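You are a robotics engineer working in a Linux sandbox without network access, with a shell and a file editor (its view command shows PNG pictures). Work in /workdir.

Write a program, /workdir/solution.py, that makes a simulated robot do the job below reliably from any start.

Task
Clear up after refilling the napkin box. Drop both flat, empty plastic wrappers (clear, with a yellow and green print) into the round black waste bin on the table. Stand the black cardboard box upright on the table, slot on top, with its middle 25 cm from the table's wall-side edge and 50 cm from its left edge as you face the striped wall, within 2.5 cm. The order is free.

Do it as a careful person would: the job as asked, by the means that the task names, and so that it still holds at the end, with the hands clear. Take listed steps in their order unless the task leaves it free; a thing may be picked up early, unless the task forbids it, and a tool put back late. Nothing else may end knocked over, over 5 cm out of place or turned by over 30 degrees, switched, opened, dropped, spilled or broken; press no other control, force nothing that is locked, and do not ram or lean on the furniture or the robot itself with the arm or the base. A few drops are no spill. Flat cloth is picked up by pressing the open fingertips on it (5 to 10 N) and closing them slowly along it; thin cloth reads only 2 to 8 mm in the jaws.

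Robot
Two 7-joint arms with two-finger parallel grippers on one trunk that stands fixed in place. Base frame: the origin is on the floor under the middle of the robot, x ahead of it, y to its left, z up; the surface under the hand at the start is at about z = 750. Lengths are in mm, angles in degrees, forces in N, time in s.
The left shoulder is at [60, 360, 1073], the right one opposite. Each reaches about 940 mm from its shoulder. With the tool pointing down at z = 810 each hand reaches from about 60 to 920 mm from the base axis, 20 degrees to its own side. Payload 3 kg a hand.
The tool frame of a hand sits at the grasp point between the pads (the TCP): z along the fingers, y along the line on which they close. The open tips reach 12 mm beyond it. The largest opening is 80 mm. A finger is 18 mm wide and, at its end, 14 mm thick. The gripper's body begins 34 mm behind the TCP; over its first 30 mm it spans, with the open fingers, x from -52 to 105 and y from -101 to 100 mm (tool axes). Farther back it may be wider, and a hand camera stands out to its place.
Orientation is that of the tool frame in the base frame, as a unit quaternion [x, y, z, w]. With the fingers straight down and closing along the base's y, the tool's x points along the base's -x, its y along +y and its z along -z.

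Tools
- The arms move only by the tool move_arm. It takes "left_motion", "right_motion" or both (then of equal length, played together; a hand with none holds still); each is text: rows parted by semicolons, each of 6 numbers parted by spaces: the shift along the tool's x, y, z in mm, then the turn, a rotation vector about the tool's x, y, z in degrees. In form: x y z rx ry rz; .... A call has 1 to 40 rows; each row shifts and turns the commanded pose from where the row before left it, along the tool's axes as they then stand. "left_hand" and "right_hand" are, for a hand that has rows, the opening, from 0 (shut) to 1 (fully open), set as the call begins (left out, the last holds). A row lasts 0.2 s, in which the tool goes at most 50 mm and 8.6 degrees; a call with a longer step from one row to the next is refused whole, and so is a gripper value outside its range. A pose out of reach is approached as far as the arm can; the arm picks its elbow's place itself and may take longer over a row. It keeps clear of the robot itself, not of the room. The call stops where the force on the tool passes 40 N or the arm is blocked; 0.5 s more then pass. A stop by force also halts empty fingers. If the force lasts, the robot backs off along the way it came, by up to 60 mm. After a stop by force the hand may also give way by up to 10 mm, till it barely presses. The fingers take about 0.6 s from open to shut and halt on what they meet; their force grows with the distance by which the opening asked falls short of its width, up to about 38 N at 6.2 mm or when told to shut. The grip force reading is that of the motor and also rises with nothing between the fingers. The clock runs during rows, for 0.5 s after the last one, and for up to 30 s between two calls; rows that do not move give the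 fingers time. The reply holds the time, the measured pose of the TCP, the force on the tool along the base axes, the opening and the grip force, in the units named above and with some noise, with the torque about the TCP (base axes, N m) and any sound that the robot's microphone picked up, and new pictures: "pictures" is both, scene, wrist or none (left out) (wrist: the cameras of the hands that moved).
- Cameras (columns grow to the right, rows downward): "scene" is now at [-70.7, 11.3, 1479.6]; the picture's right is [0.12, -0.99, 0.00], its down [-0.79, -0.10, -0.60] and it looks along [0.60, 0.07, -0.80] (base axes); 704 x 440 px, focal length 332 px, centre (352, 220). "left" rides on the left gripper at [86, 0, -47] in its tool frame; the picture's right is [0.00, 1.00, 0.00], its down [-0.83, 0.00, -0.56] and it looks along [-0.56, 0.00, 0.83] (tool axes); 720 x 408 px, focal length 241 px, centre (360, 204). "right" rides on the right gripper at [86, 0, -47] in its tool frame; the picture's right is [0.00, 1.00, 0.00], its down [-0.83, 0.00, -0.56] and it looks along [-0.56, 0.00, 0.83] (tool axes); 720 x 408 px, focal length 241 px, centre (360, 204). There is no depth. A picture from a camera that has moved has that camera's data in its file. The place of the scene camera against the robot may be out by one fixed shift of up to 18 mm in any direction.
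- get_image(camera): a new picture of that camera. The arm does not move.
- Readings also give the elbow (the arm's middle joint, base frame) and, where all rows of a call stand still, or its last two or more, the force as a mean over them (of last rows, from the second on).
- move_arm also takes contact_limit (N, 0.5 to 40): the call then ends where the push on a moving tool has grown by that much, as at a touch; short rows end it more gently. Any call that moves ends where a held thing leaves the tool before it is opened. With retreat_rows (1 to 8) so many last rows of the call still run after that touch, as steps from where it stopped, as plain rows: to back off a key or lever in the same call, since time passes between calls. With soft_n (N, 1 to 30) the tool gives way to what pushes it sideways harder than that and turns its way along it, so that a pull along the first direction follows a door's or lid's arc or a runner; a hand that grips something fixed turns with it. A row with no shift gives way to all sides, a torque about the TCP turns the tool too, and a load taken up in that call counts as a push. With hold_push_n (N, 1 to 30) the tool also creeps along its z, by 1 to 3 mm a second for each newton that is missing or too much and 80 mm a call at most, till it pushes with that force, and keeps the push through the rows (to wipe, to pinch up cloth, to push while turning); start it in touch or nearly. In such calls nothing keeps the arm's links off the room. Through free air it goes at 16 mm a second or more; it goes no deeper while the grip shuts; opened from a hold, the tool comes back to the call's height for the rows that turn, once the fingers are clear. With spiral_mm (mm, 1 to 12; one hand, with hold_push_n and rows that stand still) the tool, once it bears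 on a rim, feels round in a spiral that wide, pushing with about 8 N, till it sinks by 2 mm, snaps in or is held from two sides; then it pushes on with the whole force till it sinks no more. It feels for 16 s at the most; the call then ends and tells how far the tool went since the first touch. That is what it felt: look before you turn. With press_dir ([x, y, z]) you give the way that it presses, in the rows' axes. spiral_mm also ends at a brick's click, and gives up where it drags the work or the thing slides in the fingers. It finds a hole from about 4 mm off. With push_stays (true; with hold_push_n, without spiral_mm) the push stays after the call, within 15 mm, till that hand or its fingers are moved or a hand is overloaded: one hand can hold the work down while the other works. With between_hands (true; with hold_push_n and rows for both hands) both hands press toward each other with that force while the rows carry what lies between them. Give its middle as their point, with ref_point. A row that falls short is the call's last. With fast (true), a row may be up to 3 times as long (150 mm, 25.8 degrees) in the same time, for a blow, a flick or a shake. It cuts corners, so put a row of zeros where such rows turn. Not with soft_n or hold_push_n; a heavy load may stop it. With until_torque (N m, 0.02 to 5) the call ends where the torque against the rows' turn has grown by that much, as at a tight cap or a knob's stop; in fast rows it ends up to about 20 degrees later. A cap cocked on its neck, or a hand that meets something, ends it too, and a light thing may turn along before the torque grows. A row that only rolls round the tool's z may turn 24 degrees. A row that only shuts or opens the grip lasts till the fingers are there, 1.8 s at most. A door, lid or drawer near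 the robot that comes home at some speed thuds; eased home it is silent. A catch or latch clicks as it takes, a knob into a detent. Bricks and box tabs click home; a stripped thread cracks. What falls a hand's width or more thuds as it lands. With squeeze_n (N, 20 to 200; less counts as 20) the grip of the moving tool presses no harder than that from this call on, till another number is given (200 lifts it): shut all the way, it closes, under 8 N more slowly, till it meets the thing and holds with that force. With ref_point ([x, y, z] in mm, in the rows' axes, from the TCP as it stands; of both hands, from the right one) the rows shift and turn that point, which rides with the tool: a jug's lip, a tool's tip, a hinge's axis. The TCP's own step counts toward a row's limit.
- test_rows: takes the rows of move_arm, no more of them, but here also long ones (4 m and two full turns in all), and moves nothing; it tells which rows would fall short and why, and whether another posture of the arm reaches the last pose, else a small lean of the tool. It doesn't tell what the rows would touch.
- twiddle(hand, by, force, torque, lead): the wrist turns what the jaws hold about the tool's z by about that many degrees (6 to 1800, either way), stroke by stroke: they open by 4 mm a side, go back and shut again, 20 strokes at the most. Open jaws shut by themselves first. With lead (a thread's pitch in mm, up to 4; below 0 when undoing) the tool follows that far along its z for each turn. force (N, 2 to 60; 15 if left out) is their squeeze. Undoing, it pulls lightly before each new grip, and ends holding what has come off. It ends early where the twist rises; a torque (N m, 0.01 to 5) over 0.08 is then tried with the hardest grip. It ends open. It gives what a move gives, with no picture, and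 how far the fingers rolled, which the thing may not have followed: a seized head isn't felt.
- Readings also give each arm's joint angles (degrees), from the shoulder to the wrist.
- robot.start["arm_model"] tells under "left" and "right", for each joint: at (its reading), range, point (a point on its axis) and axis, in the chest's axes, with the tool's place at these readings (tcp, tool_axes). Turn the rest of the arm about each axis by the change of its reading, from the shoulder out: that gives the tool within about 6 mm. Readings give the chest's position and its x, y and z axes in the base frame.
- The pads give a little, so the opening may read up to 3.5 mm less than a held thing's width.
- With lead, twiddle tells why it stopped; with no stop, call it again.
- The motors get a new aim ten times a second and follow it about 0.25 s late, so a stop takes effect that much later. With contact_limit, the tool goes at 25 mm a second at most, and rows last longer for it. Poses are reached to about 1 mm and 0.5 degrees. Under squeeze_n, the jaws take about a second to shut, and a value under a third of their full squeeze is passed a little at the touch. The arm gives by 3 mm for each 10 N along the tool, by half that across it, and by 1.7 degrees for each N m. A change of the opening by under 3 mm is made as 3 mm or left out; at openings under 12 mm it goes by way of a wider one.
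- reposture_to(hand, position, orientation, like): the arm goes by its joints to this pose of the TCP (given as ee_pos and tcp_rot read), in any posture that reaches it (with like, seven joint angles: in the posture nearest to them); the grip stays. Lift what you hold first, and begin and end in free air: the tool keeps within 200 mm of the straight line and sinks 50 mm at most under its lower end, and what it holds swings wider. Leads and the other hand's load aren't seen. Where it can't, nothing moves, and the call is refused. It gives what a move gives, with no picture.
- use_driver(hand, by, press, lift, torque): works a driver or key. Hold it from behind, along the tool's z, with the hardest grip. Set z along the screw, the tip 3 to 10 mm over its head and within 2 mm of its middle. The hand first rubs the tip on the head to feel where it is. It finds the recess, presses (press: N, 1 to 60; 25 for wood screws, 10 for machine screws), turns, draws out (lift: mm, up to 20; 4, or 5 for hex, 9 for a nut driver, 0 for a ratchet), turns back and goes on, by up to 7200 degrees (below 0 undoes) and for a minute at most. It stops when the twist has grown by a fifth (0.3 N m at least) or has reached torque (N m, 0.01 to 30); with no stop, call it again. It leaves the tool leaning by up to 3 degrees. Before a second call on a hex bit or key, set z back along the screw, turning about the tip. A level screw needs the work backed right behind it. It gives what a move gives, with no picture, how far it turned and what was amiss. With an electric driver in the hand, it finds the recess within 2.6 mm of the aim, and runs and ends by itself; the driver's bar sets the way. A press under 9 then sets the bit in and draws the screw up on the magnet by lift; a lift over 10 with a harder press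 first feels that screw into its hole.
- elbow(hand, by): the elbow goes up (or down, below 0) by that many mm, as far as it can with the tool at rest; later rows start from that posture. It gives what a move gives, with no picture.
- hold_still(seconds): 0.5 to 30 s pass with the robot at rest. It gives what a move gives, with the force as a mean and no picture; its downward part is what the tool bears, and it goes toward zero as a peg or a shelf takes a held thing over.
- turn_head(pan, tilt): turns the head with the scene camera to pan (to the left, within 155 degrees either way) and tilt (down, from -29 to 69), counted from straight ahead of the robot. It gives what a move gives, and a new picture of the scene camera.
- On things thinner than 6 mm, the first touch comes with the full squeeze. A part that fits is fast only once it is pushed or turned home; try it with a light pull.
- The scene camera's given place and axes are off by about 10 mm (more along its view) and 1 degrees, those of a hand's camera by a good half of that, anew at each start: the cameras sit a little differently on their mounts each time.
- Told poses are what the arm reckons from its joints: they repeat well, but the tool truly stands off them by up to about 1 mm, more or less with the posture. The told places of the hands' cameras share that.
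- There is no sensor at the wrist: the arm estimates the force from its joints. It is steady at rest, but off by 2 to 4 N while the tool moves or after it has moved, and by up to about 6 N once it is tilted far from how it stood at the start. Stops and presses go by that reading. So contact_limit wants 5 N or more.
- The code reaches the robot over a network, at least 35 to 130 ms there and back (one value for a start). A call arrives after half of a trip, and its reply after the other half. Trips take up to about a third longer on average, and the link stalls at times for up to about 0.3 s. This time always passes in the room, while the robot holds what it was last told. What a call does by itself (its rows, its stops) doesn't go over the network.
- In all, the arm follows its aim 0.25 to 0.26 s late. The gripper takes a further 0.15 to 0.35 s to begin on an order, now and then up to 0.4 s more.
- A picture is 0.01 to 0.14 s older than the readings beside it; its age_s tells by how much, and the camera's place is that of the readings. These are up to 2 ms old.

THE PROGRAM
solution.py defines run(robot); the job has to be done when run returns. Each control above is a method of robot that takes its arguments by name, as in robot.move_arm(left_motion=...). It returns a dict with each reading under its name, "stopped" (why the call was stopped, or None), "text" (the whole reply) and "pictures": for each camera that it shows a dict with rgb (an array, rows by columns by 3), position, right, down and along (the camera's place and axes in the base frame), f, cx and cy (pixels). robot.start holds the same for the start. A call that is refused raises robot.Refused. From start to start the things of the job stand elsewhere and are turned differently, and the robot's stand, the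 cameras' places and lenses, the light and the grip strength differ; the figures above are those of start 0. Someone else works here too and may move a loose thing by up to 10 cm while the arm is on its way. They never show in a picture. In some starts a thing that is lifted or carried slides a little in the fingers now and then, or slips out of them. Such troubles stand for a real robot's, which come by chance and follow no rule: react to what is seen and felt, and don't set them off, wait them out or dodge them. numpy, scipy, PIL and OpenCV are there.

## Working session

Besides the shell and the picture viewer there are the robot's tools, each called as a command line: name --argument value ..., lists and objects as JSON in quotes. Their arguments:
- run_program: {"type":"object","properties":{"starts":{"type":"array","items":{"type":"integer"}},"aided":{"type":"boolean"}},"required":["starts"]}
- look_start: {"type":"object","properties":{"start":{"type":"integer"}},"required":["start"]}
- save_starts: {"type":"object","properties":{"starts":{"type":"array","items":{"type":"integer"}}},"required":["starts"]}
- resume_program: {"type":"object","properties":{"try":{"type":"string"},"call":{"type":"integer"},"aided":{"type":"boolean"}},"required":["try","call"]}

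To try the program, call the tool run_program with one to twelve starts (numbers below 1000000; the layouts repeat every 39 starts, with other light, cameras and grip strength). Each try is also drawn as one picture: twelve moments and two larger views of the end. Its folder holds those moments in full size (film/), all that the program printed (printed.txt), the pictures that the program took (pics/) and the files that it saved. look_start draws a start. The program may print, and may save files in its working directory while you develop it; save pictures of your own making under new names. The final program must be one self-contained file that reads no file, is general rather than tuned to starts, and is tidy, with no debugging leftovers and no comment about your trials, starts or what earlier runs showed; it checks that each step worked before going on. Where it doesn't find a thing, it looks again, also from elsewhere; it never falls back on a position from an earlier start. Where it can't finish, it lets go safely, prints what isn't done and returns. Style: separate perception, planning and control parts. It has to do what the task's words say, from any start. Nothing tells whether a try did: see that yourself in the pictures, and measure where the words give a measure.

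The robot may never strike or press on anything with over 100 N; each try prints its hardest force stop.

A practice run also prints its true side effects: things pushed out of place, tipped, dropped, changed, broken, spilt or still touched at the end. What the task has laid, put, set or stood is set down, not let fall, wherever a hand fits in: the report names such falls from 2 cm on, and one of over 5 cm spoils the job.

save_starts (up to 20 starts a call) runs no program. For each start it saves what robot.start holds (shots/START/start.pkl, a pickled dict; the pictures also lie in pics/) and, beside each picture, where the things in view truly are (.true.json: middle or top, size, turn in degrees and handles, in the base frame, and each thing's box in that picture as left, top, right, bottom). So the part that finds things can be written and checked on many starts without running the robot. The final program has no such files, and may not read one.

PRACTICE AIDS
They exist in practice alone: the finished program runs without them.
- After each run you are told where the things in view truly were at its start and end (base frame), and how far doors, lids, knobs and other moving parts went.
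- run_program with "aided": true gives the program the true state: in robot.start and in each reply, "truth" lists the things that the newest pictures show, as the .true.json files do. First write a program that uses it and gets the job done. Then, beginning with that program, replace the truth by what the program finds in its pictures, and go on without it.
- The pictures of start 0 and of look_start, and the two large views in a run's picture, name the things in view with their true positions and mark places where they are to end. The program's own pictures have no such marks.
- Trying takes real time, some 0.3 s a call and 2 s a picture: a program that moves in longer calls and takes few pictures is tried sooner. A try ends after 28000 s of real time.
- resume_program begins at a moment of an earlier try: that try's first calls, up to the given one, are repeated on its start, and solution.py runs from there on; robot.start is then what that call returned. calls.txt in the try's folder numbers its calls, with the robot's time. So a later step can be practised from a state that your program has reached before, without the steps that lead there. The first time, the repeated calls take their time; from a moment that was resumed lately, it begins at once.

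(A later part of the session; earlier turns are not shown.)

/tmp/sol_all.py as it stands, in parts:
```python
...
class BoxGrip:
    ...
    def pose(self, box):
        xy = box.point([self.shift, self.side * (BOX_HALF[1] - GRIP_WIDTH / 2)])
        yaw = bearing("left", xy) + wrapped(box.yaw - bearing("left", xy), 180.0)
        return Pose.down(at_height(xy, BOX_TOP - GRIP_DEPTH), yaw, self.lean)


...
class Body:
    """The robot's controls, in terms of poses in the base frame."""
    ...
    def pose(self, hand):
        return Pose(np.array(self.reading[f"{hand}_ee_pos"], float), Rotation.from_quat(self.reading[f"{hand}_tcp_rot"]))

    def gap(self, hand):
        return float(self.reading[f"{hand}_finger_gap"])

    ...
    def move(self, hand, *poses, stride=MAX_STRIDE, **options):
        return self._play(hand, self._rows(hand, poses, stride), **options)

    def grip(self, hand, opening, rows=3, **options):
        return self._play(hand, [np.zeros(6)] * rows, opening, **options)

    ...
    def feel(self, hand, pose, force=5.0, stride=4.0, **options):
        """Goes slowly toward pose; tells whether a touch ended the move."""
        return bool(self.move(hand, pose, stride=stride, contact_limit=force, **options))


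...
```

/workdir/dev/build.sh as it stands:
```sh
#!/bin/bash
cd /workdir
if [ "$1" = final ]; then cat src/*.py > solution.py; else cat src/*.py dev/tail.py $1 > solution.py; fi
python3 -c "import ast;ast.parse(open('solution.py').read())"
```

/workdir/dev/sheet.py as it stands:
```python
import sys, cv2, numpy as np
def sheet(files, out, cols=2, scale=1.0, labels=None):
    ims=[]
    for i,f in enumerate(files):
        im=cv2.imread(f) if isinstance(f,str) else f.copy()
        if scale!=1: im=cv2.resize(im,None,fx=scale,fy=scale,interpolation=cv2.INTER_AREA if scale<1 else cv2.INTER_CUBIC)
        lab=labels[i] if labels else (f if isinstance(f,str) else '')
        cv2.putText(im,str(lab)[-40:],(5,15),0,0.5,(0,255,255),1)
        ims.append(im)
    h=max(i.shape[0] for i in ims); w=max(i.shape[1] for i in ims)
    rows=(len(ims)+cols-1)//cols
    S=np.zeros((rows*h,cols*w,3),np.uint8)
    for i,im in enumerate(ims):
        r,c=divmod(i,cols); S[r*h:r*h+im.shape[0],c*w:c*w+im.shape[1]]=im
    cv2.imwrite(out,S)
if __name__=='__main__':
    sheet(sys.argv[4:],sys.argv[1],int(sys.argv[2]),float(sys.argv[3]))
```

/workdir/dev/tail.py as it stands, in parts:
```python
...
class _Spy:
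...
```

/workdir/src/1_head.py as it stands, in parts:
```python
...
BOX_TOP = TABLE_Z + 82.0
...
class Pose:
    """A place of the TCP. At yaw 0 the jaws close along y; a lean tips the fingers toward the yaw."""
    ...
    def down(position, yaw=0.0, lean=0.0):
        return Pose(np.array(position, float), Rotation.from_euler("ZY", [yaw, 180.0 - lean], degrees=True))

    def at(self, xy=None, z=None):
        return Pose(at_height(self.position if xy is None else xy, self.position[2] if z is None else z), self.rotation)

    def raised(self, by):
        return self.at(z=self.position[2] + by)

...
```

```bash
cd /workdir && ls runs/003_start0 && cat runs/003_start0/log.txt 2>/dev/null | cut -c1-250 | head -70; cat runs/003_start0/printed.txt | cut -c1-250 | head -70; tail -60 runs/003_start0/solution.py
```

```text
calls.txt
film
film.png
pics
printed.txt
solution.py
['spare 12-napkin pack wrapper', 'waste bin', '36-napkin pack wrapper', 'slotted cardboard box', 'table']
park t 3.3 right [450.5, -598.6, 1300.9] F [-0.8, -1.8, -1.1] gap 80.1 g 0.0 stop None q [-7.3, -17.2, -19.4, 102.1, -5.7, 94.2, -26.3] {}
above t 6.3 left [360.3, 428.5, 950.2] F [1.7, -0.3, 0.2] gap 80.1 g 0.0 stop None q [-0.5, -33.2, -15.0, 169.6, -11.8, 43.6, -4.4] {}
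near t 7.8 left [362.0, 429.5, 800.3] F [0.9, -0.5, 1.5] gap 80.1 g 0.1 stop None q [5.3, 4.4, -14.4, 170.4, 13.3, 5.5, -22.4] {}
touch t 10.4 left [361.9, 428.6, 763.3] F [1.2, 0.9, 2.4] gap 80.1 g 0.1 stop stopped in row 10 (left hand): the force on the tool changed by as much as was asked; the commanded pose now lies on the row's line, as far along as the tool got q [-10.6, 
t: 10.4
left_ee_pos: [361.9, 428.6, 763.3]
left_tcp_rot: [0.0, 1.0, -0.001, -0.001]
left_ft_force: [1.2, 0.9, 2.4]
left_wrist_torque: [-0.01, 0.04, -0.03]
left_finger_gap: 80.1
left_grasp_force: 0.1
left_joint angles: [-10.6, 14.8, 4.4, 167.4, 24.9, -2.4, -31.3]
left_elbow: [219.0, 382.9, 1357.0]
right_ee_pos: [450.7, -598.9, 1300.7]
right_tcp_rot: [0.0, 1.0, 0.0, 0.0]
right_ft_force: [-0.9, -0.3, -0.6]
right_wrist_torque: [-0.07, -0.21, -0.05]
right_finger_gap: 80.1
right_grasp_force: 0.1
right_joint angles: [-7.4, -17.2, -19.4, 102.1, -5.6, 94.2, -26.4]
right_elbow: [38.0, -384.9, 1398.0]
left joints allow a turn about the tool's z of: [250.0, -190.0]
chest position: [0.1, 0.1, 1072.8]
chest axes: [[1.0, 0.0, -0.0001], [0.0, 1.0, 0.0], [0.0001, 0.0, 1.0]]
head pan, tilt: [6.9, 53.1]
stopped in row 10 (left hand): the force on the tool changed by as much as was asked; the commanded pose now lies on the row's line, as far along as the tool got
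press t 11.9 left [362.6, 428.9, 763.3] F [1.1, 1.1, 1.5] gap 80.1 g 0.0 stop stopped in row 3 (left hand): the force on the tool passed its limit at 40 N (the readings are from after the stop); the commanded pose is now the measured one q [-10.5, 14
pinch t 13.8 left [363.1, 429.0, 763.4] F [2.5, 0.2, 2.0] gap 24.8 g 0.4 stop stopped in row 1 (left hand): the force on the tool passed its limit at 63 N (the readings are from after the stop); the commanded pose is now the measured one q [-11.8, 15
t: 13.8
left_ee_pos: [363.1, 429.0, 763.4]
left_tcp_rot: [0.001, 1.0, -0.002, 0.003]
left_ft_force: [2.5, 0.2, 2.0]
left_wrist_torque: [0.01, 0.2, -0.2]
left_finger_gap: 24.8
left_grasp_force: 0.4
left_joint angles: [-11.8, 15.0, 5.4, 167.4, 24.8, -2.8, -31.4]
left_elbow: [219.0, 385.1, 1357.0]
right_ee_pos: [451.2, -598.6, 1300.2]
right_tcp_rot: [0.0, 1.0, 0.0, -0.001]
right_ft_force: [2.4, -1.4, 0.0]
right_wrist_torque: [-0.01, 0.13, -0.03]
right_finger_gap: 80.1
right_grasp_force: 0.1
right_joint angles: [-7.4, -17.1, -19.4, 102.1, -5.6, 94.2, -26.4]
right_elbow: [38.0, -384.9, 1398.0]
left joints allow a turn about the tool's z of: [250.0, -190.0]
chest position: [-0.1, 0.1, 1072.8]
chest axes: [[1.0, 0.0, 0.0001], [0.0, 1.0, 0.0001], [-0.0001, -0.0001, 1.0]]
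head pan, tilt: [6.9, 53.1]
stops so far: 2, the hardest at 63 N
stopped in row 1 (left hand): the force on the tool passed its limit at 63 N (the readings are from after the stop); the commanded pose is now the measured one
lift t 15.8 left [361.1, 428.9, 899.9] F [1.3, 0.0, -0.9] gap 1.9 g 38.3 stop None q [5.1, -23.6, -22.9, 171.5, -17.2, 31.8, -1.3] {}
{'name': 'spare 12-napkin pack wrapper', 'centre': [360.0, 428.0, 888.0], 'corners': [[415.0, 355.0, 872.0], [426.0, 500.0, 880.0], [290.0, 489.0, 919.0], [306.0, 355.0, 864.0]], 'top_z': 922.0}
{'stopped': None, 'text': 'every row is in reach', 'every row is in reach': '', 'truth': [{'name': 'spare 12-napkin pack wrapper', 'centre': [360.0, 428.0, 888.0], 'corners': [[415.0, 355.0, 871.0], [426.0, 500.0, 879.0], [290.0, 490.0, 919.0], [305.
over t 20.9 left [493.1, -197.2, 1196.4] F [0.3, 0.3, -0.5] gap 1.9 g 37.7 stop None q [37.5, 35.6, 26.8, 51.6, -15.7, 96.0, 58.4] {}
{'name': 'spare 12-napkin pack wrapper', 'centre': [492.0, -196.0, 1179.0], 'corners': [[550.0, -253.0, 1135.0], [562.0, -129.0, 1174.0], [421.0, -139.0, 1215.0], [435.0, -258.0, 1141.0]], 'top_z': 1215.0}
lower t 23.5 left [490.5, -196.6, 1039.8] F [1.1, 0.3, 0.0] gap 1.9 g 38.6 stop None q [32.4, 32.2, 26.2, 80.8, -14.0, 70.6, 59.5] {}
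{'name': 'spare 12-napkin pack wrapper', 'centre': [489.0, -195.0, 1021.0], 'corners': [[545.0, -251.0, 974.0], [560.0, -130.0, 1014.0], [418.0, -136.0, 1055.0], [428.0, -251.0, 981.0]], 'top_z': 1057.0}
drop t 25.9 left [490.2, -196.9, 1040.0] F [1.4, 0.7, -0.5] gap 79.6 g 0.1 stop None q [32.5, 32.1, 26.1, 80.9, -14.1, 70.4, 59.7] {}
t: 25.9
left_ee_pos: [490.2, -196.9, 1040.0]
left_tcp_rot: [0.002, 1.0, -0.001, -0.002]
left_ft_force: [1.4, 0.7, -0.5]
left_mean force: [1.35, 0.69, -0.53]
left_wrist_torque: [0.02, 0.13, -0.18]
left_finger_gap: 79.6
left_grasp_force: 0.1
left_joint angles: [32.5, 32.1, 26.1, 80.9, -14.1, 70.4, 59.7]
left_elbow: [235.0, 204.9, 1300.9]
            rv=(R.inv()*Q).as_rotvec()
            n=max(1,int(np.ceil(max(np.linalg.norm(q-p)/step,np.degrees(np.linalg.norm(rv))/turn))))
            d=(q-p)/n
            for i in range(n):
                out.append(np.r_[R.inv().apply(d),np.degrees(rv/n)]); R=R*Rot.from_rotvec(rv/n)
            p=q
        return out
    def play(s,h,rows,hand=None,tag='',**kw):
        kw[h+'_motion']=txt(rows)
        if hand is not None: kw[h+'_hand']=hand
        rep=s.note(s.r.move_arm(**kw))
        print(tag,'t',rep['t'],h,rep[h+'_ee_pos'],'F',rep[h+'_ft_force'],'gap',rep[h+'_finger_gap'],'g',rep[h+'_grasp_force'],'stop',rep['stopped'],'q',rep[h+'_joint angles'], {k:v for k,v in rep.items() if 'sound' in k})
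        return rep
    def go(s,h,way,hand=None,step=45,turn=8,**kw):
        return s.play(h,s.rows(h,way,step,turn),hand,**kw)
def txt(rows): return '; '.join(' '.join('%.3f'%v for v in r) for r in rows)
Z=np.zeros(6)

def run(robot):
    b=Bot(robot); T=b.truth
    print(list(T))
    b.go('right',[((450,-600,1300),down())],tag='park')
    for name in ['spare 12-napkin pack wrapper','36-napkin pack wrapper']:
        c=np.array(T[name]['centre'])
        b.go('left',[((c[0],c[1],1150),down()),((c[0],c[1],950),down())],hand=1,pictures='both',tag='above')
        c=np.array(T[name]['centre'])
        b.go('left',[((c[0],c[1],800),down())],tag='near',pictures='wrist')
        rep=b.go('left',[((c[0],c[1],750),down())],step=5,contact_limit=5,tag='touch')
        print(rep['text'])
        rep=b.play('left',[Z]*3,hold_push_n=7,tag='press')
        rep=b.play('left',[Z]*8,hand=0,hold_push_n=7,squeeze_n=30,tag='pinch',pictures='wrist')
        print(rep['text'])
        b.go('left',[((c[0],c[1],900),down())],step=20,tag='lift',pictures='both')
        print(T[name])
        n=np.array(T['waste bin']['centre'])
        rows=b.rows('left',[((c[0],c[1],1200),down()),((n[0],n[1],1200),down())])
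        tr=robot.test_rows(left_motion=txt(rows)); print(tr)
        b.play('left',rows,tag='over',pictures='both')
        print(T[name])
        b.go('left',[((n[0],n[1],1040),down())],step=20,tag='lower',pictures='both')
        print(T[name])
        rep=b.play('left',[Z]*5,hand=1,tag='drop',pictures='both')
        print(rep['text']); print(T[name])
        b.go('left',[((n[0],n[1],1200),down())],tag='up',pictures='both')
        print(T[name])
    c=np.array(T['slotted cardboard box']['centre'])
    b.go('left',[((c[0]+30,c[1],1150),down()),((c[0]+30,c[1],1000),down())],pictures='both',tag='above box')
    c=np.array(T['slotted cardboard box']['centre'])
    b.go('left',[((c[0],c[1]+40,880),down())],pictures='both',tag='near box',hand=0.85)
    b.go('left',[((c[0],c[1]+40,815),down())],pictures='both',tag='in box',contact_limit=5,step=5)
    b.play('left',[Z]*6,hand=0,squeeze_n=20,tag='grip',pictures='both')
    b.go('left',[((c[0],c[1]+40,835),down())],pictures='both',tag='lift box',step=5)
    print(T['slotted cardboard box'])
    g=np.array(T['table']['top'])+[20,130,0]
    b.go('left',[((g[0],g[1]+40,835),down())],pictures='both',tag='carry box',step=20)
    print(T['slotted cardboard box'])
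    b.go('left',[((g[0],g[1]+40,810),down())],pictures='both',tag='set box',contact_limit=5,step=3)
    b.play('left',[Z]*4,hand=0.85,tag='open')
    b.go('left',[((g[0],g[1]+40,1000),down())],pictures='both',tag='up',step=20)
    print(T['slotted cardboard box'])
```

```bash
cd /workdir && P=runs/006_start0/pics; python3 dev/sheet.py view/a.png 2 1 $P/004_left.png $P/006_left.png $P/010_left.png $P/012_left.png $P/015_left.png $P/035_left.png; cat $P/004_left.json; cat $P/007_right.json; cat runs/006_start0/calls.txt | head -20 | cut -c1-200
```

```text
{"position": [439.3, 40.2, 1347.1], "right": [0.1731, 0.9849, 0.0036], "down": [0.9625, -0.1699, 0.2112], "along": [0.2087, -0.0331, -0.9774], "f": 241.1, "cx": 360.0, "cy": 204.0, "age_s": 0.09}{"position": [479.5, -642.9, 1345.5], "right": [-1.0, -0.0001, 0.0033], "down": [0.002, 0.7734, 0.6339], "along": [-0.0026, 0.6339, -0.7734], "f": 241.1, "cx": 360.0, "cy": 204.0, "age_s": 0.097}1 3.0 s move_arm
2 5.1 s move_arm
3 5.2 s get_image
4 7.6 s move_arm
5 7.7 s get_image
6 7.8 s get_image
7 15.9 s move_arm
8 16.0 s get_image
9 20.1 s move_arm
10 20.2 s get_image
11 27.8 s move_arm
12 27.9 s get_image
13 28.9 s move_arm
14 30.9 s move_arm
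15 33.6 s move_arm
16 35.3 s move_arm
17 40.7 s move_arm
18 41.5 s move_arm
19 43.9 s move_arm
20 45.5 s move_arm
```

View /workdir/view/a.png

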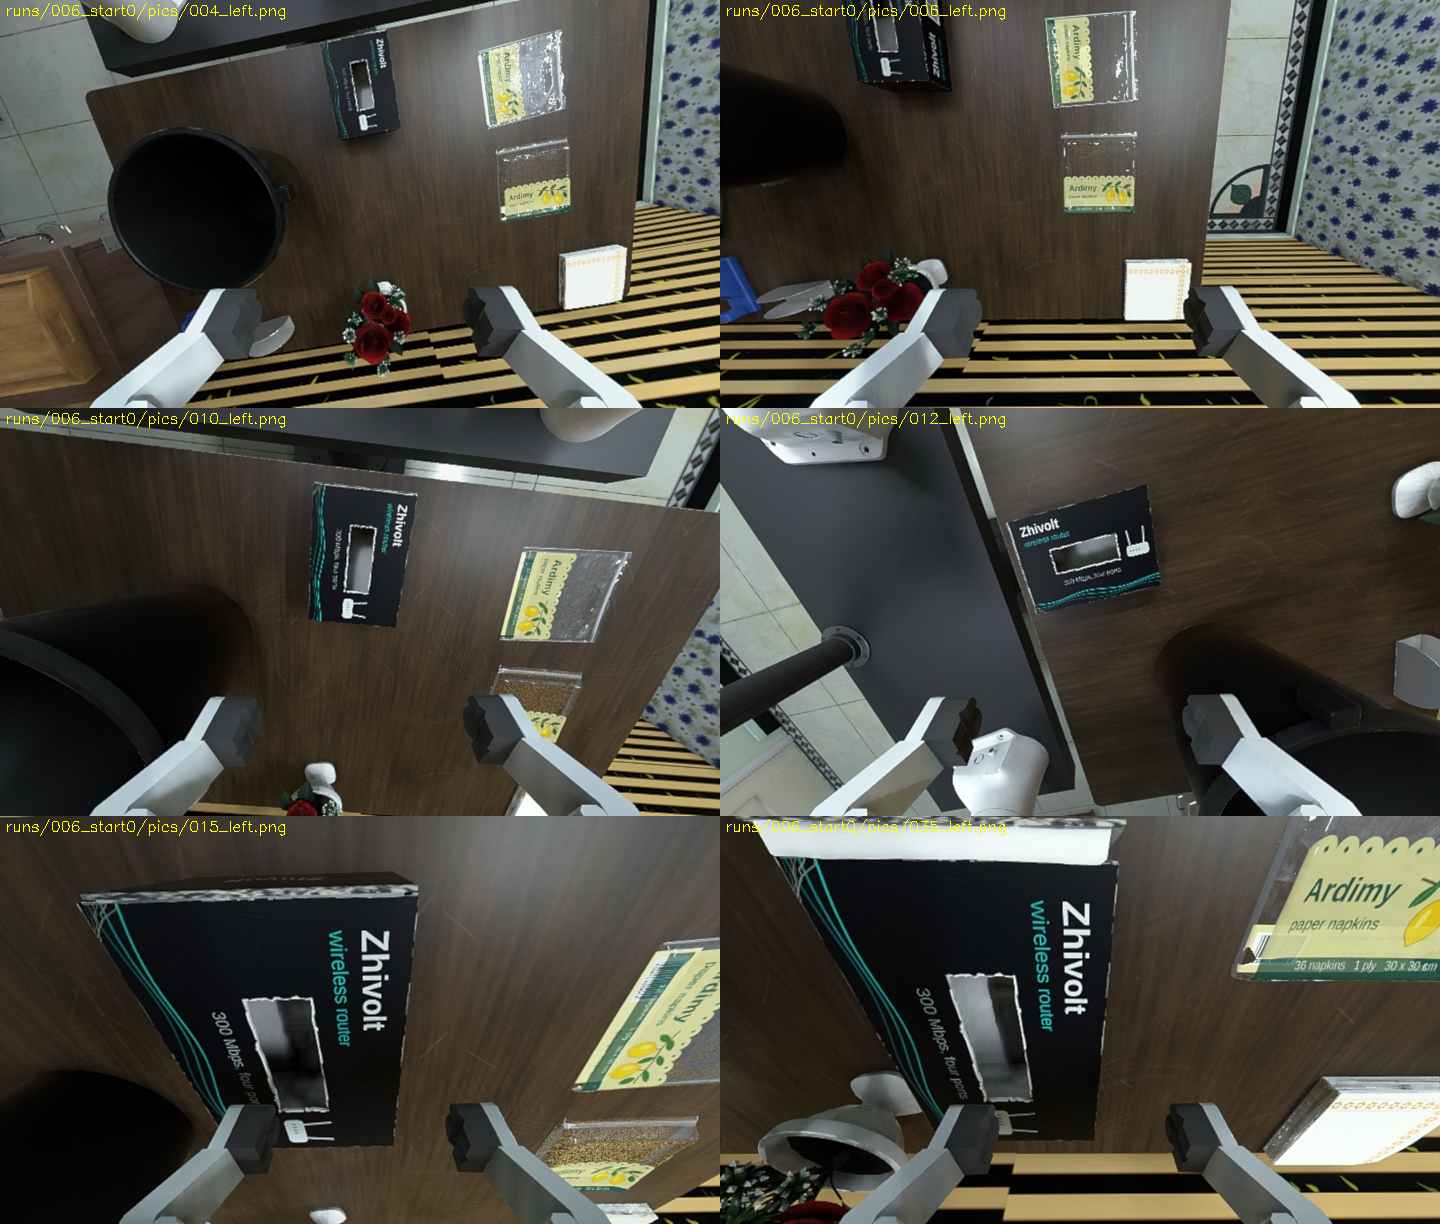

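```bash
cd /workdir && grep -n -A3 -E "^(near box|in box|grip|lift box|carry box|set box|open|up )" runs/003_start0/printed.txt | cut -c1-330 | tail -32; cat shots/0/pics/000_scene.true.json 2>/dev/null | python3 -c "import json,sys; [print(t) for t in json.load(sys.stdin)] if 0 else print(sys.stdin.read()[:2500])"; ls shots/0 shots/0/pics
```

```text
86:up t 27.3 left [491.4, -195.5, 1200.2] F [2.0, 0.6, 0.6] gap 79.6 g 0.0 stop None q [37.5, 34.2, 25.6, 53.1, -13.8, 95.2, 57.6] {}
87-{'name': 'spare 12-napkin pack wrapper', 'centre': [490.0, -214.0, 783.0], 'corners': [[568.0, -260.0, 831.0], [551.0, -138.0, 758.0], [422.0, -150.0, 755.0], [419.0, -265.0, 833.0]], 'top_z': 833.0}
88-above t 31.9 left [587.7, 441.2, 950.6] F [0.9, -1.6, -0.1] gap 79.6 g 0.1 stop None q [-4.5, 6.9, -4.3, 129.2, 0.7, 43.7, -8.9] {}
89-near t 33.3 left [591.2, 439.3, 801.1] F [0.5, -0.5, 1.1] gap 79.6 g 0.1 stop None q [-5.2, 26.0, -3.0, 129.0, 3.0, 25.0, -10.7] {}
--
172:up t 53.0 left [490.9, -195.3, 1199.8] F [1.5, -0.4, -0.9] gap 80.1 g 0.1 stop None q [38.1, 33.8, 24.3, 53.6, -13.0, 94.9, 57.5] {}
173-{'name': '36-napkin pack wrapper', 'centre': [593.0, 437.0, 759.0], 'corners': [[678.0, 356.0, 762.0], [680.0, 516.0, 760.0], [511.0, 517.0, 759.0], [509.0, 363.0, 775.0]], 'top_z': 782.0}
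174-above box t 55.9 left [356.4, 66.5, 999.8] F [1.5, -0.7, -0.8] gap 80.1 g 0.0 stop None q [23.4, -18.1, 21.4, 148.3, 8.6, 49.0, 37.9] {}
175:near box t 57.1 left [324.3, 105.3, 880.1] F [1.2, 0.4, 1.0] gap 67.5 g 0.0 stop None q [22.4, -8.4, 23.3, 162.1, 7.5, 25.9, 38.9] {}
176:in box t 60.5 left [325.1, 106.7, 814.3] F [0.7, 0.4, 1.7] gap 67.3 g 0.0 stop None q [20.6, 6.6, 20.4, 161.4, -10.9, 12.6, 51.4] {}
177:grip t 64.3 left [325.3, 107.0, 814.0] F [0.8, -0.3, 0.5] gap 28.2 g 19.7 stop None q [20.7, 6.6, 20.2, 161.3, -11.2, 12.8, 51.5] {}
178:lift box t 65.9 left [324.9, 105.5, 835.3] F [1.1, -1.1, -0.5] gap 28.2 g 19.7 stop None q [19.4, 1.5, 23.9, 162.2, -1.9, 16.1, 45.3] {}
179-{'name': 'slotted cardboard box', 'centre': [325.0, 53.0, 819.0], 'size': [178.0, 128.0, 82.0], 'yaw': 1.0, 'tilt': 6, 'foot_top_z': [771.0, 867.0]}
180:carry box t 71.6 left [718.9, 240.9, 834.0] F [0.6, -0.8, -0.1] gap 28.4 g 20.3 stop None q [1.4, 39.2, 10.0, 98.4, -9.5, 43.5, 16.2] {}
181-{'name': 'slotted cardboard box', 'centre': [719.0, 189.0, 817.0], 'size': [178.0, 128.0, 82.0], 'yaw': 1.0, 'tilt': 6, 'foot_top_z': [770.0, 865.0]}
182:set box t 74.2 left [720.3, 239.4, 814.3] F [1.1, -1.1, 1.0] gap 28.4 g 20.2 stop stopped in row 9 (left hand): the force on the tool changed by as much as was asked; the commanded pose now lies on the row's line, as far along as the tool got q [1.6, 41.5, 9.7, 98.0, -9.5, 41.3, 16.2] {}
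183:open t 76.1 left [720.3, 239.5, 814.3] F [1.4, -1.3, 0.1] gap 68.3 g 0.1 stop None q [1.6, 41.5, 9.7, 98.0, -9.5, 41.3, 16.2] {}
184:up t 78.6 left [719.4, 240.2, 999.8] F [1.1, -0.1, -0.5] gap 68.3 g 0.1 stop None q [0.3, 25.3, 11.7, 94.8, -5.6, 60.5, 13.8] {}
185-{'name': 'slotted cardboard box', 'centre': [721.0, 189.0, 791.0], 'size': [178.0, 128.0, 82.0], 'yaw': 1.0, 'tilt': 0, 'foot_top_z': [750.0, 832.0]}
{"time_s": 0.0, "things": [{"name": "spare 12-napkin pack wrapper", "centre": [361.0, 429.0, 753.0], "corners": [[449.0, 343.0, 754.0], [438.0, 523.0, 753.0], [273.0, 513.0, 754.0], [285.0, 333.0, 754.0]], "top_z": 760.0, "box": [173, 214, 258, 272]}, {"name": "waste bin", "centre": [491.0, -196.0, 883.0], "size": [248.0, 261.0, 267.0], "yaw": 4.0, "tilt": 0, "foot_top_z": [750.0, 1017.0], "box": [425, 120, 558, 260]}, {"name": "36-napkin pack wrapper", "centre": [591.0, 440.0, 759.0], "corners": [[682.0, 357.0, 759.0], [683.0, 522.0, 760.0], [503.0, 522.0, 756.0], [503.0, 358.0, 755.0]], "top_z": 774.0, "box": [204, 150, 276, 201]}, {"name": "slotted cardboard box", "centre": [325.0, 66.0, 791.0], "size": [178.0, 128.0, 82.0], "yaw": 0.0, "tilt": 0, "foot_top_z": [750.0, 832.0], "box": [317, 220, 384, 296]}, {"name": "table", "top": [700.0, 70.0, 750.0], "size": [1201.0, 480.0], "yaw": -90.0}]}
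shots/0:
pics
start.pkl

shots/0/pics:
000_left.json
000_left.png
000_left.true.json
000_right.json
000_right.png
000_right.true.json
000_scene.json
000_scene.png
000_scene.true.json
```

```bash
cd /workdir && sed -n '/^def run/,$p' runs/005_start7/solution.py; for s in 7 11; do echo == $s; sed -e 's/ q \[.*//' runs/005_start$s/log.txt | cut -c1-170 | head -48; done
```

```text
def run(robot):
    b=Bot(robot); T=b.truth
    var=VAR[robot.start['left_ee_pos'][0]]
    N=['spare 12-napkin pack wrapper','36-napkin pack wrapper']
    for name,v,yaw in zip([N[0],N[1],N[1],N[0]],var,[0,0,80,80]):
        c=np.array(T[name]['centre'])
        b.go('left',[((c[0],c[1],860),down(yaw)),((c[0],c[1],775),down(yaw))],hand=1,tag='above')
        rep=b.go('left',[((c[0],c[1],755),down(yaw))],step=2,contact_limit=5,tag='touch')
        stops=[]; kw={}
        if v.startswith('pos'):
            rep=b.play('left',[np.array([0,0,float(v[3])/2,0,0,0])]*2,tag='down'); stops.append(rep['stopped'])
        else:
            kw['hold_push_n']=float(v[4])
            rep=b.play('left',[Z]*3,tag='press',**kw); stops.append(rep['stopped'])
        for o in ([0] if v.endswith('one') else np.arange(0.875,-0.01,-0.125)):
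            rep=b.play('left',[Z],hand=max(0,o),tag='step',squeeze_n=40,**kw); stops.append(rep['stopped'])
        rep=b.go('left',[((c[0],c[1],820),down(yaw))],step=20,tag='lift',pictures='wrist')
        log('RESULT',v,name[:5],yaw,'gap',rep['left_finger_gap'],'z',T[name]['centre'][2],[(i,s[s.find('limit'):][:16]) for i,s in enumerate(stops) if s])
        b.go('left',[((c[0],c[1],790),down(yaw))],step=20,tag='back')
        b.go('left',[((c[0],c[1],790),down(yaw)),((c[0],c[1],790),down(yaw)),((c[0],c[1],790),down(yaw)),((c[0],c[1],860),down(yaw))],hand=1,tag='away')
== 7
above t 3.2 left [360.1, 429.3, 775.1] F [-2.0, 0.7, -1.4] gap 80.1 g 0.1 stop None
touch t 5.5 left [360.7, 429.0, 763.4] F [-0.3, 0.9, 0.9] gap 80.1 g 0.0 stop stopped in row 8 (left hand): the force on the tool changed by as much as was asked; the com
press t 7.2 left [361.0, 429.0, 763.3] F [0.4, 1.1, 3.4] gap 80.1 g 0.0 stop stopped in row 3 (left hand): the force on the tool passed its limit at 40 N (the readings ar
step t 8.7 left [361.1, 428.9, 763.3] F [-1.0, -0.4, 0.6] gap 70.0 g 0.1 stop stopped in row 1 (left hand): the force on the tool passed its limit at 40 N (the readings a
step t 10.3 left [361.1, 428.8, 763.3] F [0.1, -0.4, 0.2] gap 60.0 g 0.1 stop None
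step t 11.4 left [360.8, 428.6, 763.5] F [-1.1, 1.6, -0.8] gap 50.0 g 0.0 stop None
step t 12.8 left [360.9, 428.7, 763.3] F [-0.2, 0.9, 1.8] gap 40.0 g 0.1 stop None
step t 14.8 left [361.6, 428.8, 763.5] F [1.5, 0.5, 0.6] gap 29.9 g 0.1 stop stopped in row 1 (left hand): the force on the tool passed its limit at 40 N (the readings ar
step t 15.9 left [361.3, 428.8, 763.5] F [-1.4, 0.9, -0.3] gap 20.1 g 0.0 stop None
step t 17.1 left [361.5, 428.7, 763.2] F [-6.6, -1.2, 28.0] gap 10.0 g 0.1 stop None
step t 22.7 left [361.6, 428.6, 763.6] F [-0.5, 3.3, 0.6] gap 1.7 g 5.4 stop None
lift t 23.9 left [360.2, 429.2, 819.3] F [-0.6, -1.2, -0.8] gap 1.7 g 5.4 stop None
RESULT hold5step spare 0 gap 1.7 z 786.0 [(0, 'limit at 40 N (t'), (1, 'limit at 40 N (t'), (5, 'limit at 40 N (t')]
back t 24.9 left [361.5, 429.6, 789.6] F [-0.6, -0.1, -1.5] gap 1.7 g 5.4 stop None
away t 26.6 left [361.4, 428.6, 859.7] F [-0.2, 2.7, -0.7] gap 80.1 g 0.1 stop None
above t 28.8 left [591.7, 439.9, 775.3] F [-0.4, -0.4, 0.1] gap 80.1 g 0.0 stop None
touch t 31.3 left [591.3, 439.3, 763.4] F [0.3, 0.9, 1.4] gap 80.1 g 0.1 stop stopped in row 10 (left hand): the force on the tool changed by as much as was asked; the co
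down t 32.3 left [590.3, 439.9, 763.2] F [-0.3, 1.4, 3.6] gap 80.1 g 0.1 stop None
step t 33.5 left [590.8, 439.8, 763.2] F [-0.5, 1.6, 2.4] gap 70.0 g 0.3 stop None
step t 35.1 left [590.5, 439.6, 763.2] F [0.2, 1.6, 2.8] gap 60.2 g 0.1 stop None
step t 40.7 left [591.2, 439.7, 763.2] F [-0.3, 1.5, 3.1] gap 50.2 g 0.1 stop None
step t 46.3 left [590.9, 439.7, 763.2] F [0.2, 1.6, 3.1] gap 40.3 g 0.3 stop None
step t 47.5 left [591.0, 439.7, 763.2] F [0.4, 1.0, 3.0] gap 29.2 g 0.5 stop None
step t 48.6 left [590.5, 439.4, 763.4] F [0.1, 1.2, 3.0] gap 19.4 g 0.7 stop None
step t 49.6 left [591.0, 439.3, 763.4] F [-0.1, 0.5, 3.5] gap 8.8 g 0.1 stop None
step t 55.2 left [591.1, 439.6, 763.2] F [-0.6, -0.1, 3.0] gap 1.9 g 14.0 stop None
lift t 56.4 left [590.3, 439.8, 817.9] F [-0.7, 1.6, 0.0] gap 1.9 g 14.0 stop None
RESULT pos2step 36-na 0 gap 1.9 z 810.0 []
back t 57.4 left [591.3, 440.0, 790.2] F [0.5, -0.6, -1.2] gap 1.9 g 14.1 stop None
away t 59.0 left [590.1, 440.3, 859.8] F [-0.1, 0.7, -1.2] gap 80.1 g 0.1 stop None
above t 62.3 left [587.1, 436.3, 774.7] F [-0.9, 2.2, -0.1] gap 80.1 g 0.1 stop None
touch t 64.5 left [588.2, 437.1, 763.8] F [-0.7, -0.1, 0.9] gap 80.1 g 0.0 stop stopped in row 8 (left hand): the force on the tool changed by as much as was asked; the c
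press t 65.7 left [588.3, 437.0, 763.4] F [-1.6, 1.0, 6.8] gap 79.9 g 0.0 stop None
step t 66.9 left [588.1, 436.9, 763.5] F [-1.7, 1.6, 6.3] gap 70.2 g 1.0 stop None
step t 68.6 left [588.7, 436.9, 763.5] F [0.6, 0.7, 7.6] gap 59.5 g 0.1 stop None
step t 70.0 left [588.4, 437.1, 763.5] F [0.0, 0.8, 6.3] gap 49.6 g 0.9 stop None
step t 71.2 left [588.1, 437.2, 763.5] F [-0.7, 1.0, 6.7] gap 40.0 g 0.4 stop None
step t 72.2 left [587.8, 437.3, 763.5] F [-0.7, 1.1, 6.3] gap 30.1 g 0.9 stop None
step t 73.4 left [588.1, 437.4, 763.5] F [-1.6, 1.6, 4.7] gap 17.9 g 1.1 stop None
step t 74.6 left [588.4, 437.4, 763.5] F [-0.5, 2.4, 7.8] gap 8.3 g 2.0 stop None
step t 76.2 left [588.5, 437.2, 763.5] F [-0.4, 2.1, 7.6] gap 2.0 g 31.9 stop None
lift t 77.4 left [586.3, 437.2, 815.5] F [-1.4, 1.5, -1.2] gap 2.0 g 32.0 stop None
RESULT hold7step 36-na 80 gap 2.0 z 809.0 []
back t 78.4 left [587.4, 437.1, 790.6] F [-1.0, -0.1, -1.1] gap 2.0 g 31.8 stop None
away t 80.0 left [586.1, 436.7, 859.6] F [0.6, 0.6, -1.3] gap 79.6 g 0.0 stop None
above t 82.9 left [355.5, 427.4, 776.2] F [-0.3, 0.9, -0.8] gap 79.6 g 0.1 stop None
touch t 85.2 left [356.6, 426.6, 763.4] F [-1.6, -1.6, 0.4] gap 79.6 g 0.0 stop stopped in row 9 (left hand): the force on the tool changed by as much as was asked; the c
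down t 86.2 left [356.6, 426.7, 763.2] F [-4.3, -1.4, 24.5] gap 79.7 g 0.5 stop None
== 11
above t 3.4 left [361.3, 429.0, 775.3] F [-1.3, -1.2, 1.2] gap 79.9 g 0.1 stop None
touch t 5.7 left [361.8, 429.3, 763.7] F [0.3, -0.6, 1.3] gap 79.9 g 0.1 stop stopped in row 8 (left hand): the force on the tool changed by as much as was asked; the com
down t 7.2 left [362.1, 429.2, 764.1] F [0.0, -0.1, 1.3] gap 79.9 g 0.0 stop stopped in row 2 (left hand): the force on the tool passed its limit at 40 N (the readings ar
step t 8.4 left [362.5, 429.2, 763.5] F [-1.4, -0.6, 2.1] gap 67.5 g 0.2 stop None
step t 11.0 left [362.4, 429.3, 763.6] F [-1.4, -0.6, 1.4] gap 59.4 g 0.1 stop None
step t 12.2 left [362.6, 429.3, 763.5] F [-0.8, -0.7, 2.5] gap 49.4 g 0.0 stop None
step t 13.4 left [362.5, 429.3, 763.5] F [-0.7, -0.8, 1.9] gap 39.4 g 0.1 stop None
step t 14.6 left [362.5, 429.3, 763.6] F [-0.7, -0.6, 1.8] gap 29.4 g 0.2 stop None
step t 15.9 left [362.5, 429.3, 763.6] F [-0.7, -0.7, 1.8] gap 19.4 g 0.0 stop None
step t 17.1 left [362.5, 429.3, 763.6] F [-0.8, -0.7, 1.8] gap 9.2 g 0.1 stop None
step t 22.7 left [362.5, 429.3, 763.6] F [-0.8, -0.7, 1.8] gap 0.0 g 0.1 stop None
lift t 23.9 left [360.8, 429.3, 819.6] F [0.9, -1.5, -2.1] gap 0.0 g 0.1 stop None
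RESULT pos3step spare 0 gap 0.0 z 752.0 [(0, 'limit at 40 N (t')]
back t 25.0 left [360.6, 428.9, 789.9] F [-1.9, 0.0, 3.6] gap 0.0 g 0.1 stop None
away t 26.9 left [361.6, 428.9, 859.8] F [-0.3, -0.7, 2.1] gap 79.9 g 0.0 stop None
above t 29.3 left [591.5, 439.8, 775.0] F [-1.5, -0.8, 1.1] gap 79.9 g 0.0 stop None
touch t 31.9 left [591.4, 439.8, 763.4] F [-1.3, -0.8, 2.4] gap 79.9 g 0.0 stop stopped in row 10 (left hand): the force on the tool changed by as much as was asked; the 
press t 33.1 left [591.0, 439.7, 763.3] F [-1.1, -0.2, 6.6] gap 79.9 g 0.0 stop None
step t 35.2 left [591.5, 439.7, 763.3] F [-1.6, -0.2, 6.1] gap 69.4 g 0.1 stop None
step t 36.4 left [591.2, 439.9, 763.3] F [-1.1, -0.3, 5.7] gap 59.4 g 0.6 stop None
step t 37.6 left [591.1, 439.9, 763.3] F [-1.8, -0.4, 6.4] gap 49.7 g 0.3 stop None
step t 38.9 left [591.0, 439.9, 763.3] F [0.0, 0.2, 5.3] gap 39.7 g 0.2 stop None
step t 40.1 left [591.6, 439.8, 763.3] F [-0.7, -0.4, 7.5] gap 30.0 g 0.1 stop None
step t 41.4 left [591.3, 439.7, 763.3] F [-0.6, -0.7, 7.5] gap 20.0 g 0.3 stop None
step t 43.1 left [591.3, 439.6, 763.3] F [-1.8, -0.9, 7.6] gap 10.0 g 0.1 stop None
step t 48.7 left [591.1, 439.5, 763.3] F [-0.1, -0.4, 5.5] gap 2.2 g 3.9 stop None
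lift t 49.9 left [590.6, 440.9, 817.1] F [-0.2, -1.3, 0.6] gap 2.2 g 4.8 stop None
RESULT hold7step 36-na 0 gap 2.2 z 808.0 []
back t 51.0 left [591.1, 439.4, 790.8] F [-0.9, -0.8, 3.5] gap 2.2 g 4.6 stop None
away t 52.6 left [591.0, 440.0, 859.7] F [-0.4, -1.5, 0.0] gap 79.9 g 0.0 stop None
above t 55.9 left [590.9, 446.3, 774.9] F [-0.6, -0.6, 2.3] gap 79.9 g 0.0 stop None
touch t 58.0 left [590.4, 445.6, 764.2] F [-0.3, -1.7, 2.1] gap 79.9 g 0.0 stop stopped in row 7 (left hand): the force on the tool changed by as much as was asked; the c
press t 59.2 left [590.9, 446.1, 763.7] F [-0.7, -1.6, 5.8] gap 79.9 g 0.1 stop None
step t 62.4 left [590.6, 446.0, 763.7] F [-0.5, -0.5, 6.5] gap 1.9 g 24.0 stop None
lift t 63.7 left [590.8, 445.2, 818.5] F [-1.1, -1.0, -0.1] gap 1.9 g 23.8 stop None
RESULT hold5one 36-na 80 gap 1.9 z 811.0 []
back t 64.7 left [591.2, 447.0, 789.6] F [-1.4, -1.6, 2.5] gap 1.9 g 24.1 stop None
away t 66.3 left [590.6, 445.8, 860.3] F [-0.3, -0.8, -0.5] gap 79.9 g 0.0 stop None
above t 69.4 left [361.7, 424.3, 775.5] F [-0.6, -0.7, 2.2] gap 79.9 g 0.0 stop None
touch t 71.7 left [361.1, 424.6, 763.3] F [-0.9, -1.0, 4.3] gap 79.9 g 0.0 stop stopped in row 8 (left hand): the force on the tool changed by as much as was asked; the c
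down t 72.7 left [360.6, 424.5, 763.3] F [0.2, -0.9, 8.9] gap 79.9 g 0.4 stop None
step t 76.2 left [360.8, 424.3, 763.3] F [-5.9, -3.4, 10.4] gap 3.5 g 24.3 stop stopped in row 1 (left hand): the force on the tool passed its limit at 48 N (the readings
lift t 77.1 left [360.7, 424.3, 763.5] F [-9.7, -0.8, 0.9] gap 3.0 g 24.1 stop stopped in row 2 (left hand): the force on the tool passed its limit at 61 N (the readings 
RESULT pos2one spare 80 gap 3.0 z 763.0 [(1, 'limit at 48 N (t')]
back t 78.1 left [360.8, 424.1, 763.6] F [4.1, -6.5, 1.3] gap 2.4 g 24.2 stop stopped in row 2 (left hand): the force on the tool passed its limit at 41 N (the readings a
away t 79.0 left [360.9, 424.0, 763.8] F [-2.3, -1.5, 1.2] gap 3.0 g 1.0 stop stopped in row 2 (left hand): the force on the tool passed its limit at 56 N (the readings a
```

```bash
cd /workdir && mkdir -p exp && cat > exp/e1.py <<'EOF'
def run(robot):
    r=_Spy(robot); b=Body(r)
    b.grip('left',0.0,rows=6,squeeze_n=20.0)
    print(b.reading['left_grasp_force'],b.gap('left'),[l for l in b.reading['text'].split('\n') if 'heard' in l])
    b.move('left',b.pose('left').raised(14),stride=5.0)
    print(b.reading['left_grasp_force'],b.gap('left'),[l for l in b.reading['text'].split('\n') if 'heard' in l])
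EOF
dev/build.sh exp/e1.py
```

```text
(no output)
```

resume_program --try "006_start0" --call 14 --aided true

```text
start 0: the program ran to its end; ended at 35 s after 2 calls; force stops 0; side effects: napkin box is still touched; picture: runs/007_start0/film.png
truly, at the start (base frame, mm): spare 12-napkin pack wrapper middle [361.0, 429.0, 753.0]; waste bin middle [491.0, -196.0, 883.0], turned 4.0 degrees; 36-napkin pack wrapper middle [591.0, 440.0, 759.0]; slotted cardboard box middle [325.0, 66.0, 791.0], turned 0.0 degrees; table top [700.0, 70.0, 750.0], turned -90.0 degrees
truly, at the end (base frame, mm): spare 12-napkin pack wrapper middle [361.0, 429.0, 753.0]; waste bin middle [491.0, -196.0, 883.0], turned 4.0 degrees; 36-napkin pack wrapper middle [591.0, 440.0, 759.0]; slotted cardboard box middle [325.0, 70.0, 805.0], turned 0.0 degrees; table top [700.0, 70.0, 750.0], turned -90.0 degrees; tuck tab middle [240.0, 70.0, 843.0], turned to 3.4 degrees (shut 0.0, open 80.0); box end flap middle [233.0, 70.0, 805.0], turned to 2.4 degrees (shut 0.0, open 90.0)
truly, parts that move: box end flap turns from 0 (shut) to 90 (open) degrees: 0 at the start, 0 to 2.4 on the way, 2.4 at the end; tuck tab turns from 0 (shut) to 80 (open) degrees: 3.4 at the start, 3.4 to 3.4 on the way, 3.4 at the end
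16.9 43.5 []
16.6 43.5 []
```

```bash
cd /workdir && cat > exp/e2.py <<'EOF'
def run(robot):
    r=_Spy(robot); b=Body(r)
    c=np.array([325.0,66.0])
    def st(tag):
        rep=r.get_image(camera='scene')
        t={t['name']:t for t in rep['truth']}
        bx=t.get('slotted cardboard box',{})
        print(tag,b.pose('left').position,b.reading['left_ft_force'],b.gap('left'),b.reading['left_joint angles'],bx.get('centre'),bx.get('yaw'),bx.get('tilt'),t.get('box end flap'))
    p=Pose.down((c[0],c[1],BOX_TOP-2),-90)
    b.move('left',b.pose('left').raised(40),p.raised(90),opening=50.0)
    b.move('left',p.raised(30),pictures='wrist')
    b.feel('left',p); st('in')
    b.move('left',p.at((520,66)),stride=12.0,pictures='wrist'); st('x')
    b.move('left',p.at((520,200)),stride=12.0); st('y')
    b.move('left',p.at((420,100)),stride=12.0); st('back')
    b.move('left',p.at((720,200)),stride=24.0); st('goal')
    b.move('left',p.at((720,200)).raised(60),stride=10.0,pictures='wrist'); st('up')
EOF
dev/build.sh exp/e2.py
```

```text
(no output)
```

resume_program --try "006_start0" --call 11 --aided true

```text
start 0: the program ran to its end; ended at 50 s after 14 calls; force stops 0; side effects: none; picture: runs/008_start0/film.png
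truly, at the start (base frame, mm): spare 12-napkin pack wrapper middle [361.0, 429.0, 753.0]; waste bin middle [491.0, -196.0, 883.0], turned 4.0 degrees; 36-napkin pack wrapper middle [591.0, 440.0, 759.0]; slotted cardboard box middle [325.0, 66.0, 791.0], turned 0.0 degrees; table top [700.0, 70.0, 750.0], turned -90.0 degrees
truly, at the end (base frame, mm): spare 12-napkin pack wrapper middle [361.0, 429.0, 753.0]; waste bin middle [491.0, -196.0, 883.0], turned 4.0 degrees; 36-napkin pack wrapper middle [591.0, 440.0, 759.0]; slotted cardboard box middle [720.0, 196.0, 791.0], turned 4.0 degrees; table top [700.0, 70.0, 750.0], turned -90.0 degrees; box end flap middle [630.0, 189.0, 792.0], turned to -0.0 degrees (shut 0.0, open 90.0); artificial rose bunch middle [809.0, 5.0, 879.0], turned -90.0 degrees; flower pot middle [831.0, 28.0, 790.0], turned -78.0 degrees; paper napkin middle [881.0, 583.0, 769.0], its own corners [[805.0, 509.0, 768.0], [955.0, 507.0, 768.0], [956.0, 657.0, 768.0], [806.0, 659.0, 769.0]], 100% lying open
truly, parts that move: box end flap turns from 0 (shut) to 90 (open) degrees: 0 at the start, 0 to 0 on the way, -0 at the end; front dust flap turns from 0 (shut) to 120 (open) degrees: 1.5 at the start, 1.5 to 1.5 on the way, 1.5 at the end
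in [326.3  66.3 830.1] [2.1, 0.5, 1.2] 50.0 [25.2, 6.4, 21.0, 156.6, -6.6, 17.6, -37.5] [325.0, 66.0, 791.0] 0.0 0 {'name': 'box end flap', 'centre': [235.0, 66.0, 792.0], 'handles': [[235.0, 66.0, 828.0]], 'moves': 'turns', 'axis': [0.0, -1.0, 0.0], 'pivot': [236.0, 66.0, 752.0], 'now': 0.0, 'shut_open': [0.0, 90.0]}
x [519.3  66.2 829. ] [0.9, -0.7, -0.5] 50.0 [17.6, 23.7, 14.2, 127.9, -11.4, 29.6, -49.8] [519.0, 66.0, 791.0] 0.0 0 {'name': 'box end flap', 'centre': [428.0, 66.0, 792.0], 'handles': [[428.0, 66.0, 828.0]], 'moves': 'turns', 'axis': [-0.01, -1.0, 0.0], 'pivot': [429.0, 66.0, 752.0], 'now': -0.0, 'shut_open': [0.0, 90.0]}
y [519.  199.9 830.8] [0.5, -0.9, 0.2] 50.0 [4.9, 16.3, 13.1, 140.0, -8.5, 24.2, -64.7] [519.0, 191.0, 791.0] 0.0 0 {'name': 'box end flap', 'centre': [428.0, 191.0, 792.0], 'handles': [[428.0, 191.0, 828.0]], 'moves': 'turns', 'axis': [0.0, -1.0, 0.0], 'pivot': [429.0, 191.0, 752.0], 'now': -0.0, 'shut_open': [0.0, 90.0]}
back [421.8 100.8 830.1] [0.3, 0.3, 0.5] 50.0 [16.3, 12.0, 17.5, 147.7, -10.1, 21.0, -47.0] [428.0, 106.0, 791.0] 0.0 0 {'name': 'box end flap', 'centre': [338.0, 105.0, 792.0], 'handles': [[338.0, 105.0, 828.0]], 'moves': 'turns', 'axis': [0.0, -1.0, 0.0], 'pivot': [339.0, 105.0, 752.0], 'now': -0.0, 'shut_open': [0.0, 90.0]}
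goal [719.5 201.7 827.8] [2.4, -0.5, 1.5] 50.0 [3.3, 41.5, 11.5, 95.7, -10.6, 44.4, -70.0] [720.0, 196.0, 791.0] 4.0 0 {'name': 'box end flap', 'centre': [630.0, 189.0, 792.0], 'handles': [[630.0, 189.0, 828.0]], 'moves': 'turns', 'axis': [0.07, -1.0, 0.0], 'pivot': [631.0, 189.0, 752.0], 'now': -0.0, 'shut_open': [0.0, 90.0]}
up [720.2 199.  889.9] [0.2, -0.5, 0.2] 50.0 [2.9, 35.4, 12.6, 96.1, -9.8, 49.7, -70.4] [720.0, 196.0, 791.0] 4.0 0 {'name': 'box end flap', 'centre': [630.0, 189.0, 792.0], 'handles': [[630.0, 189.0, 828.0]], 'moves': 'turns', 'axis': [0.07, -1.0, 0.0], 'pivot': [631.0, 189.0, 752.0], 'now': -0.0, 'shut_open': [0.0, 90.0]}
```

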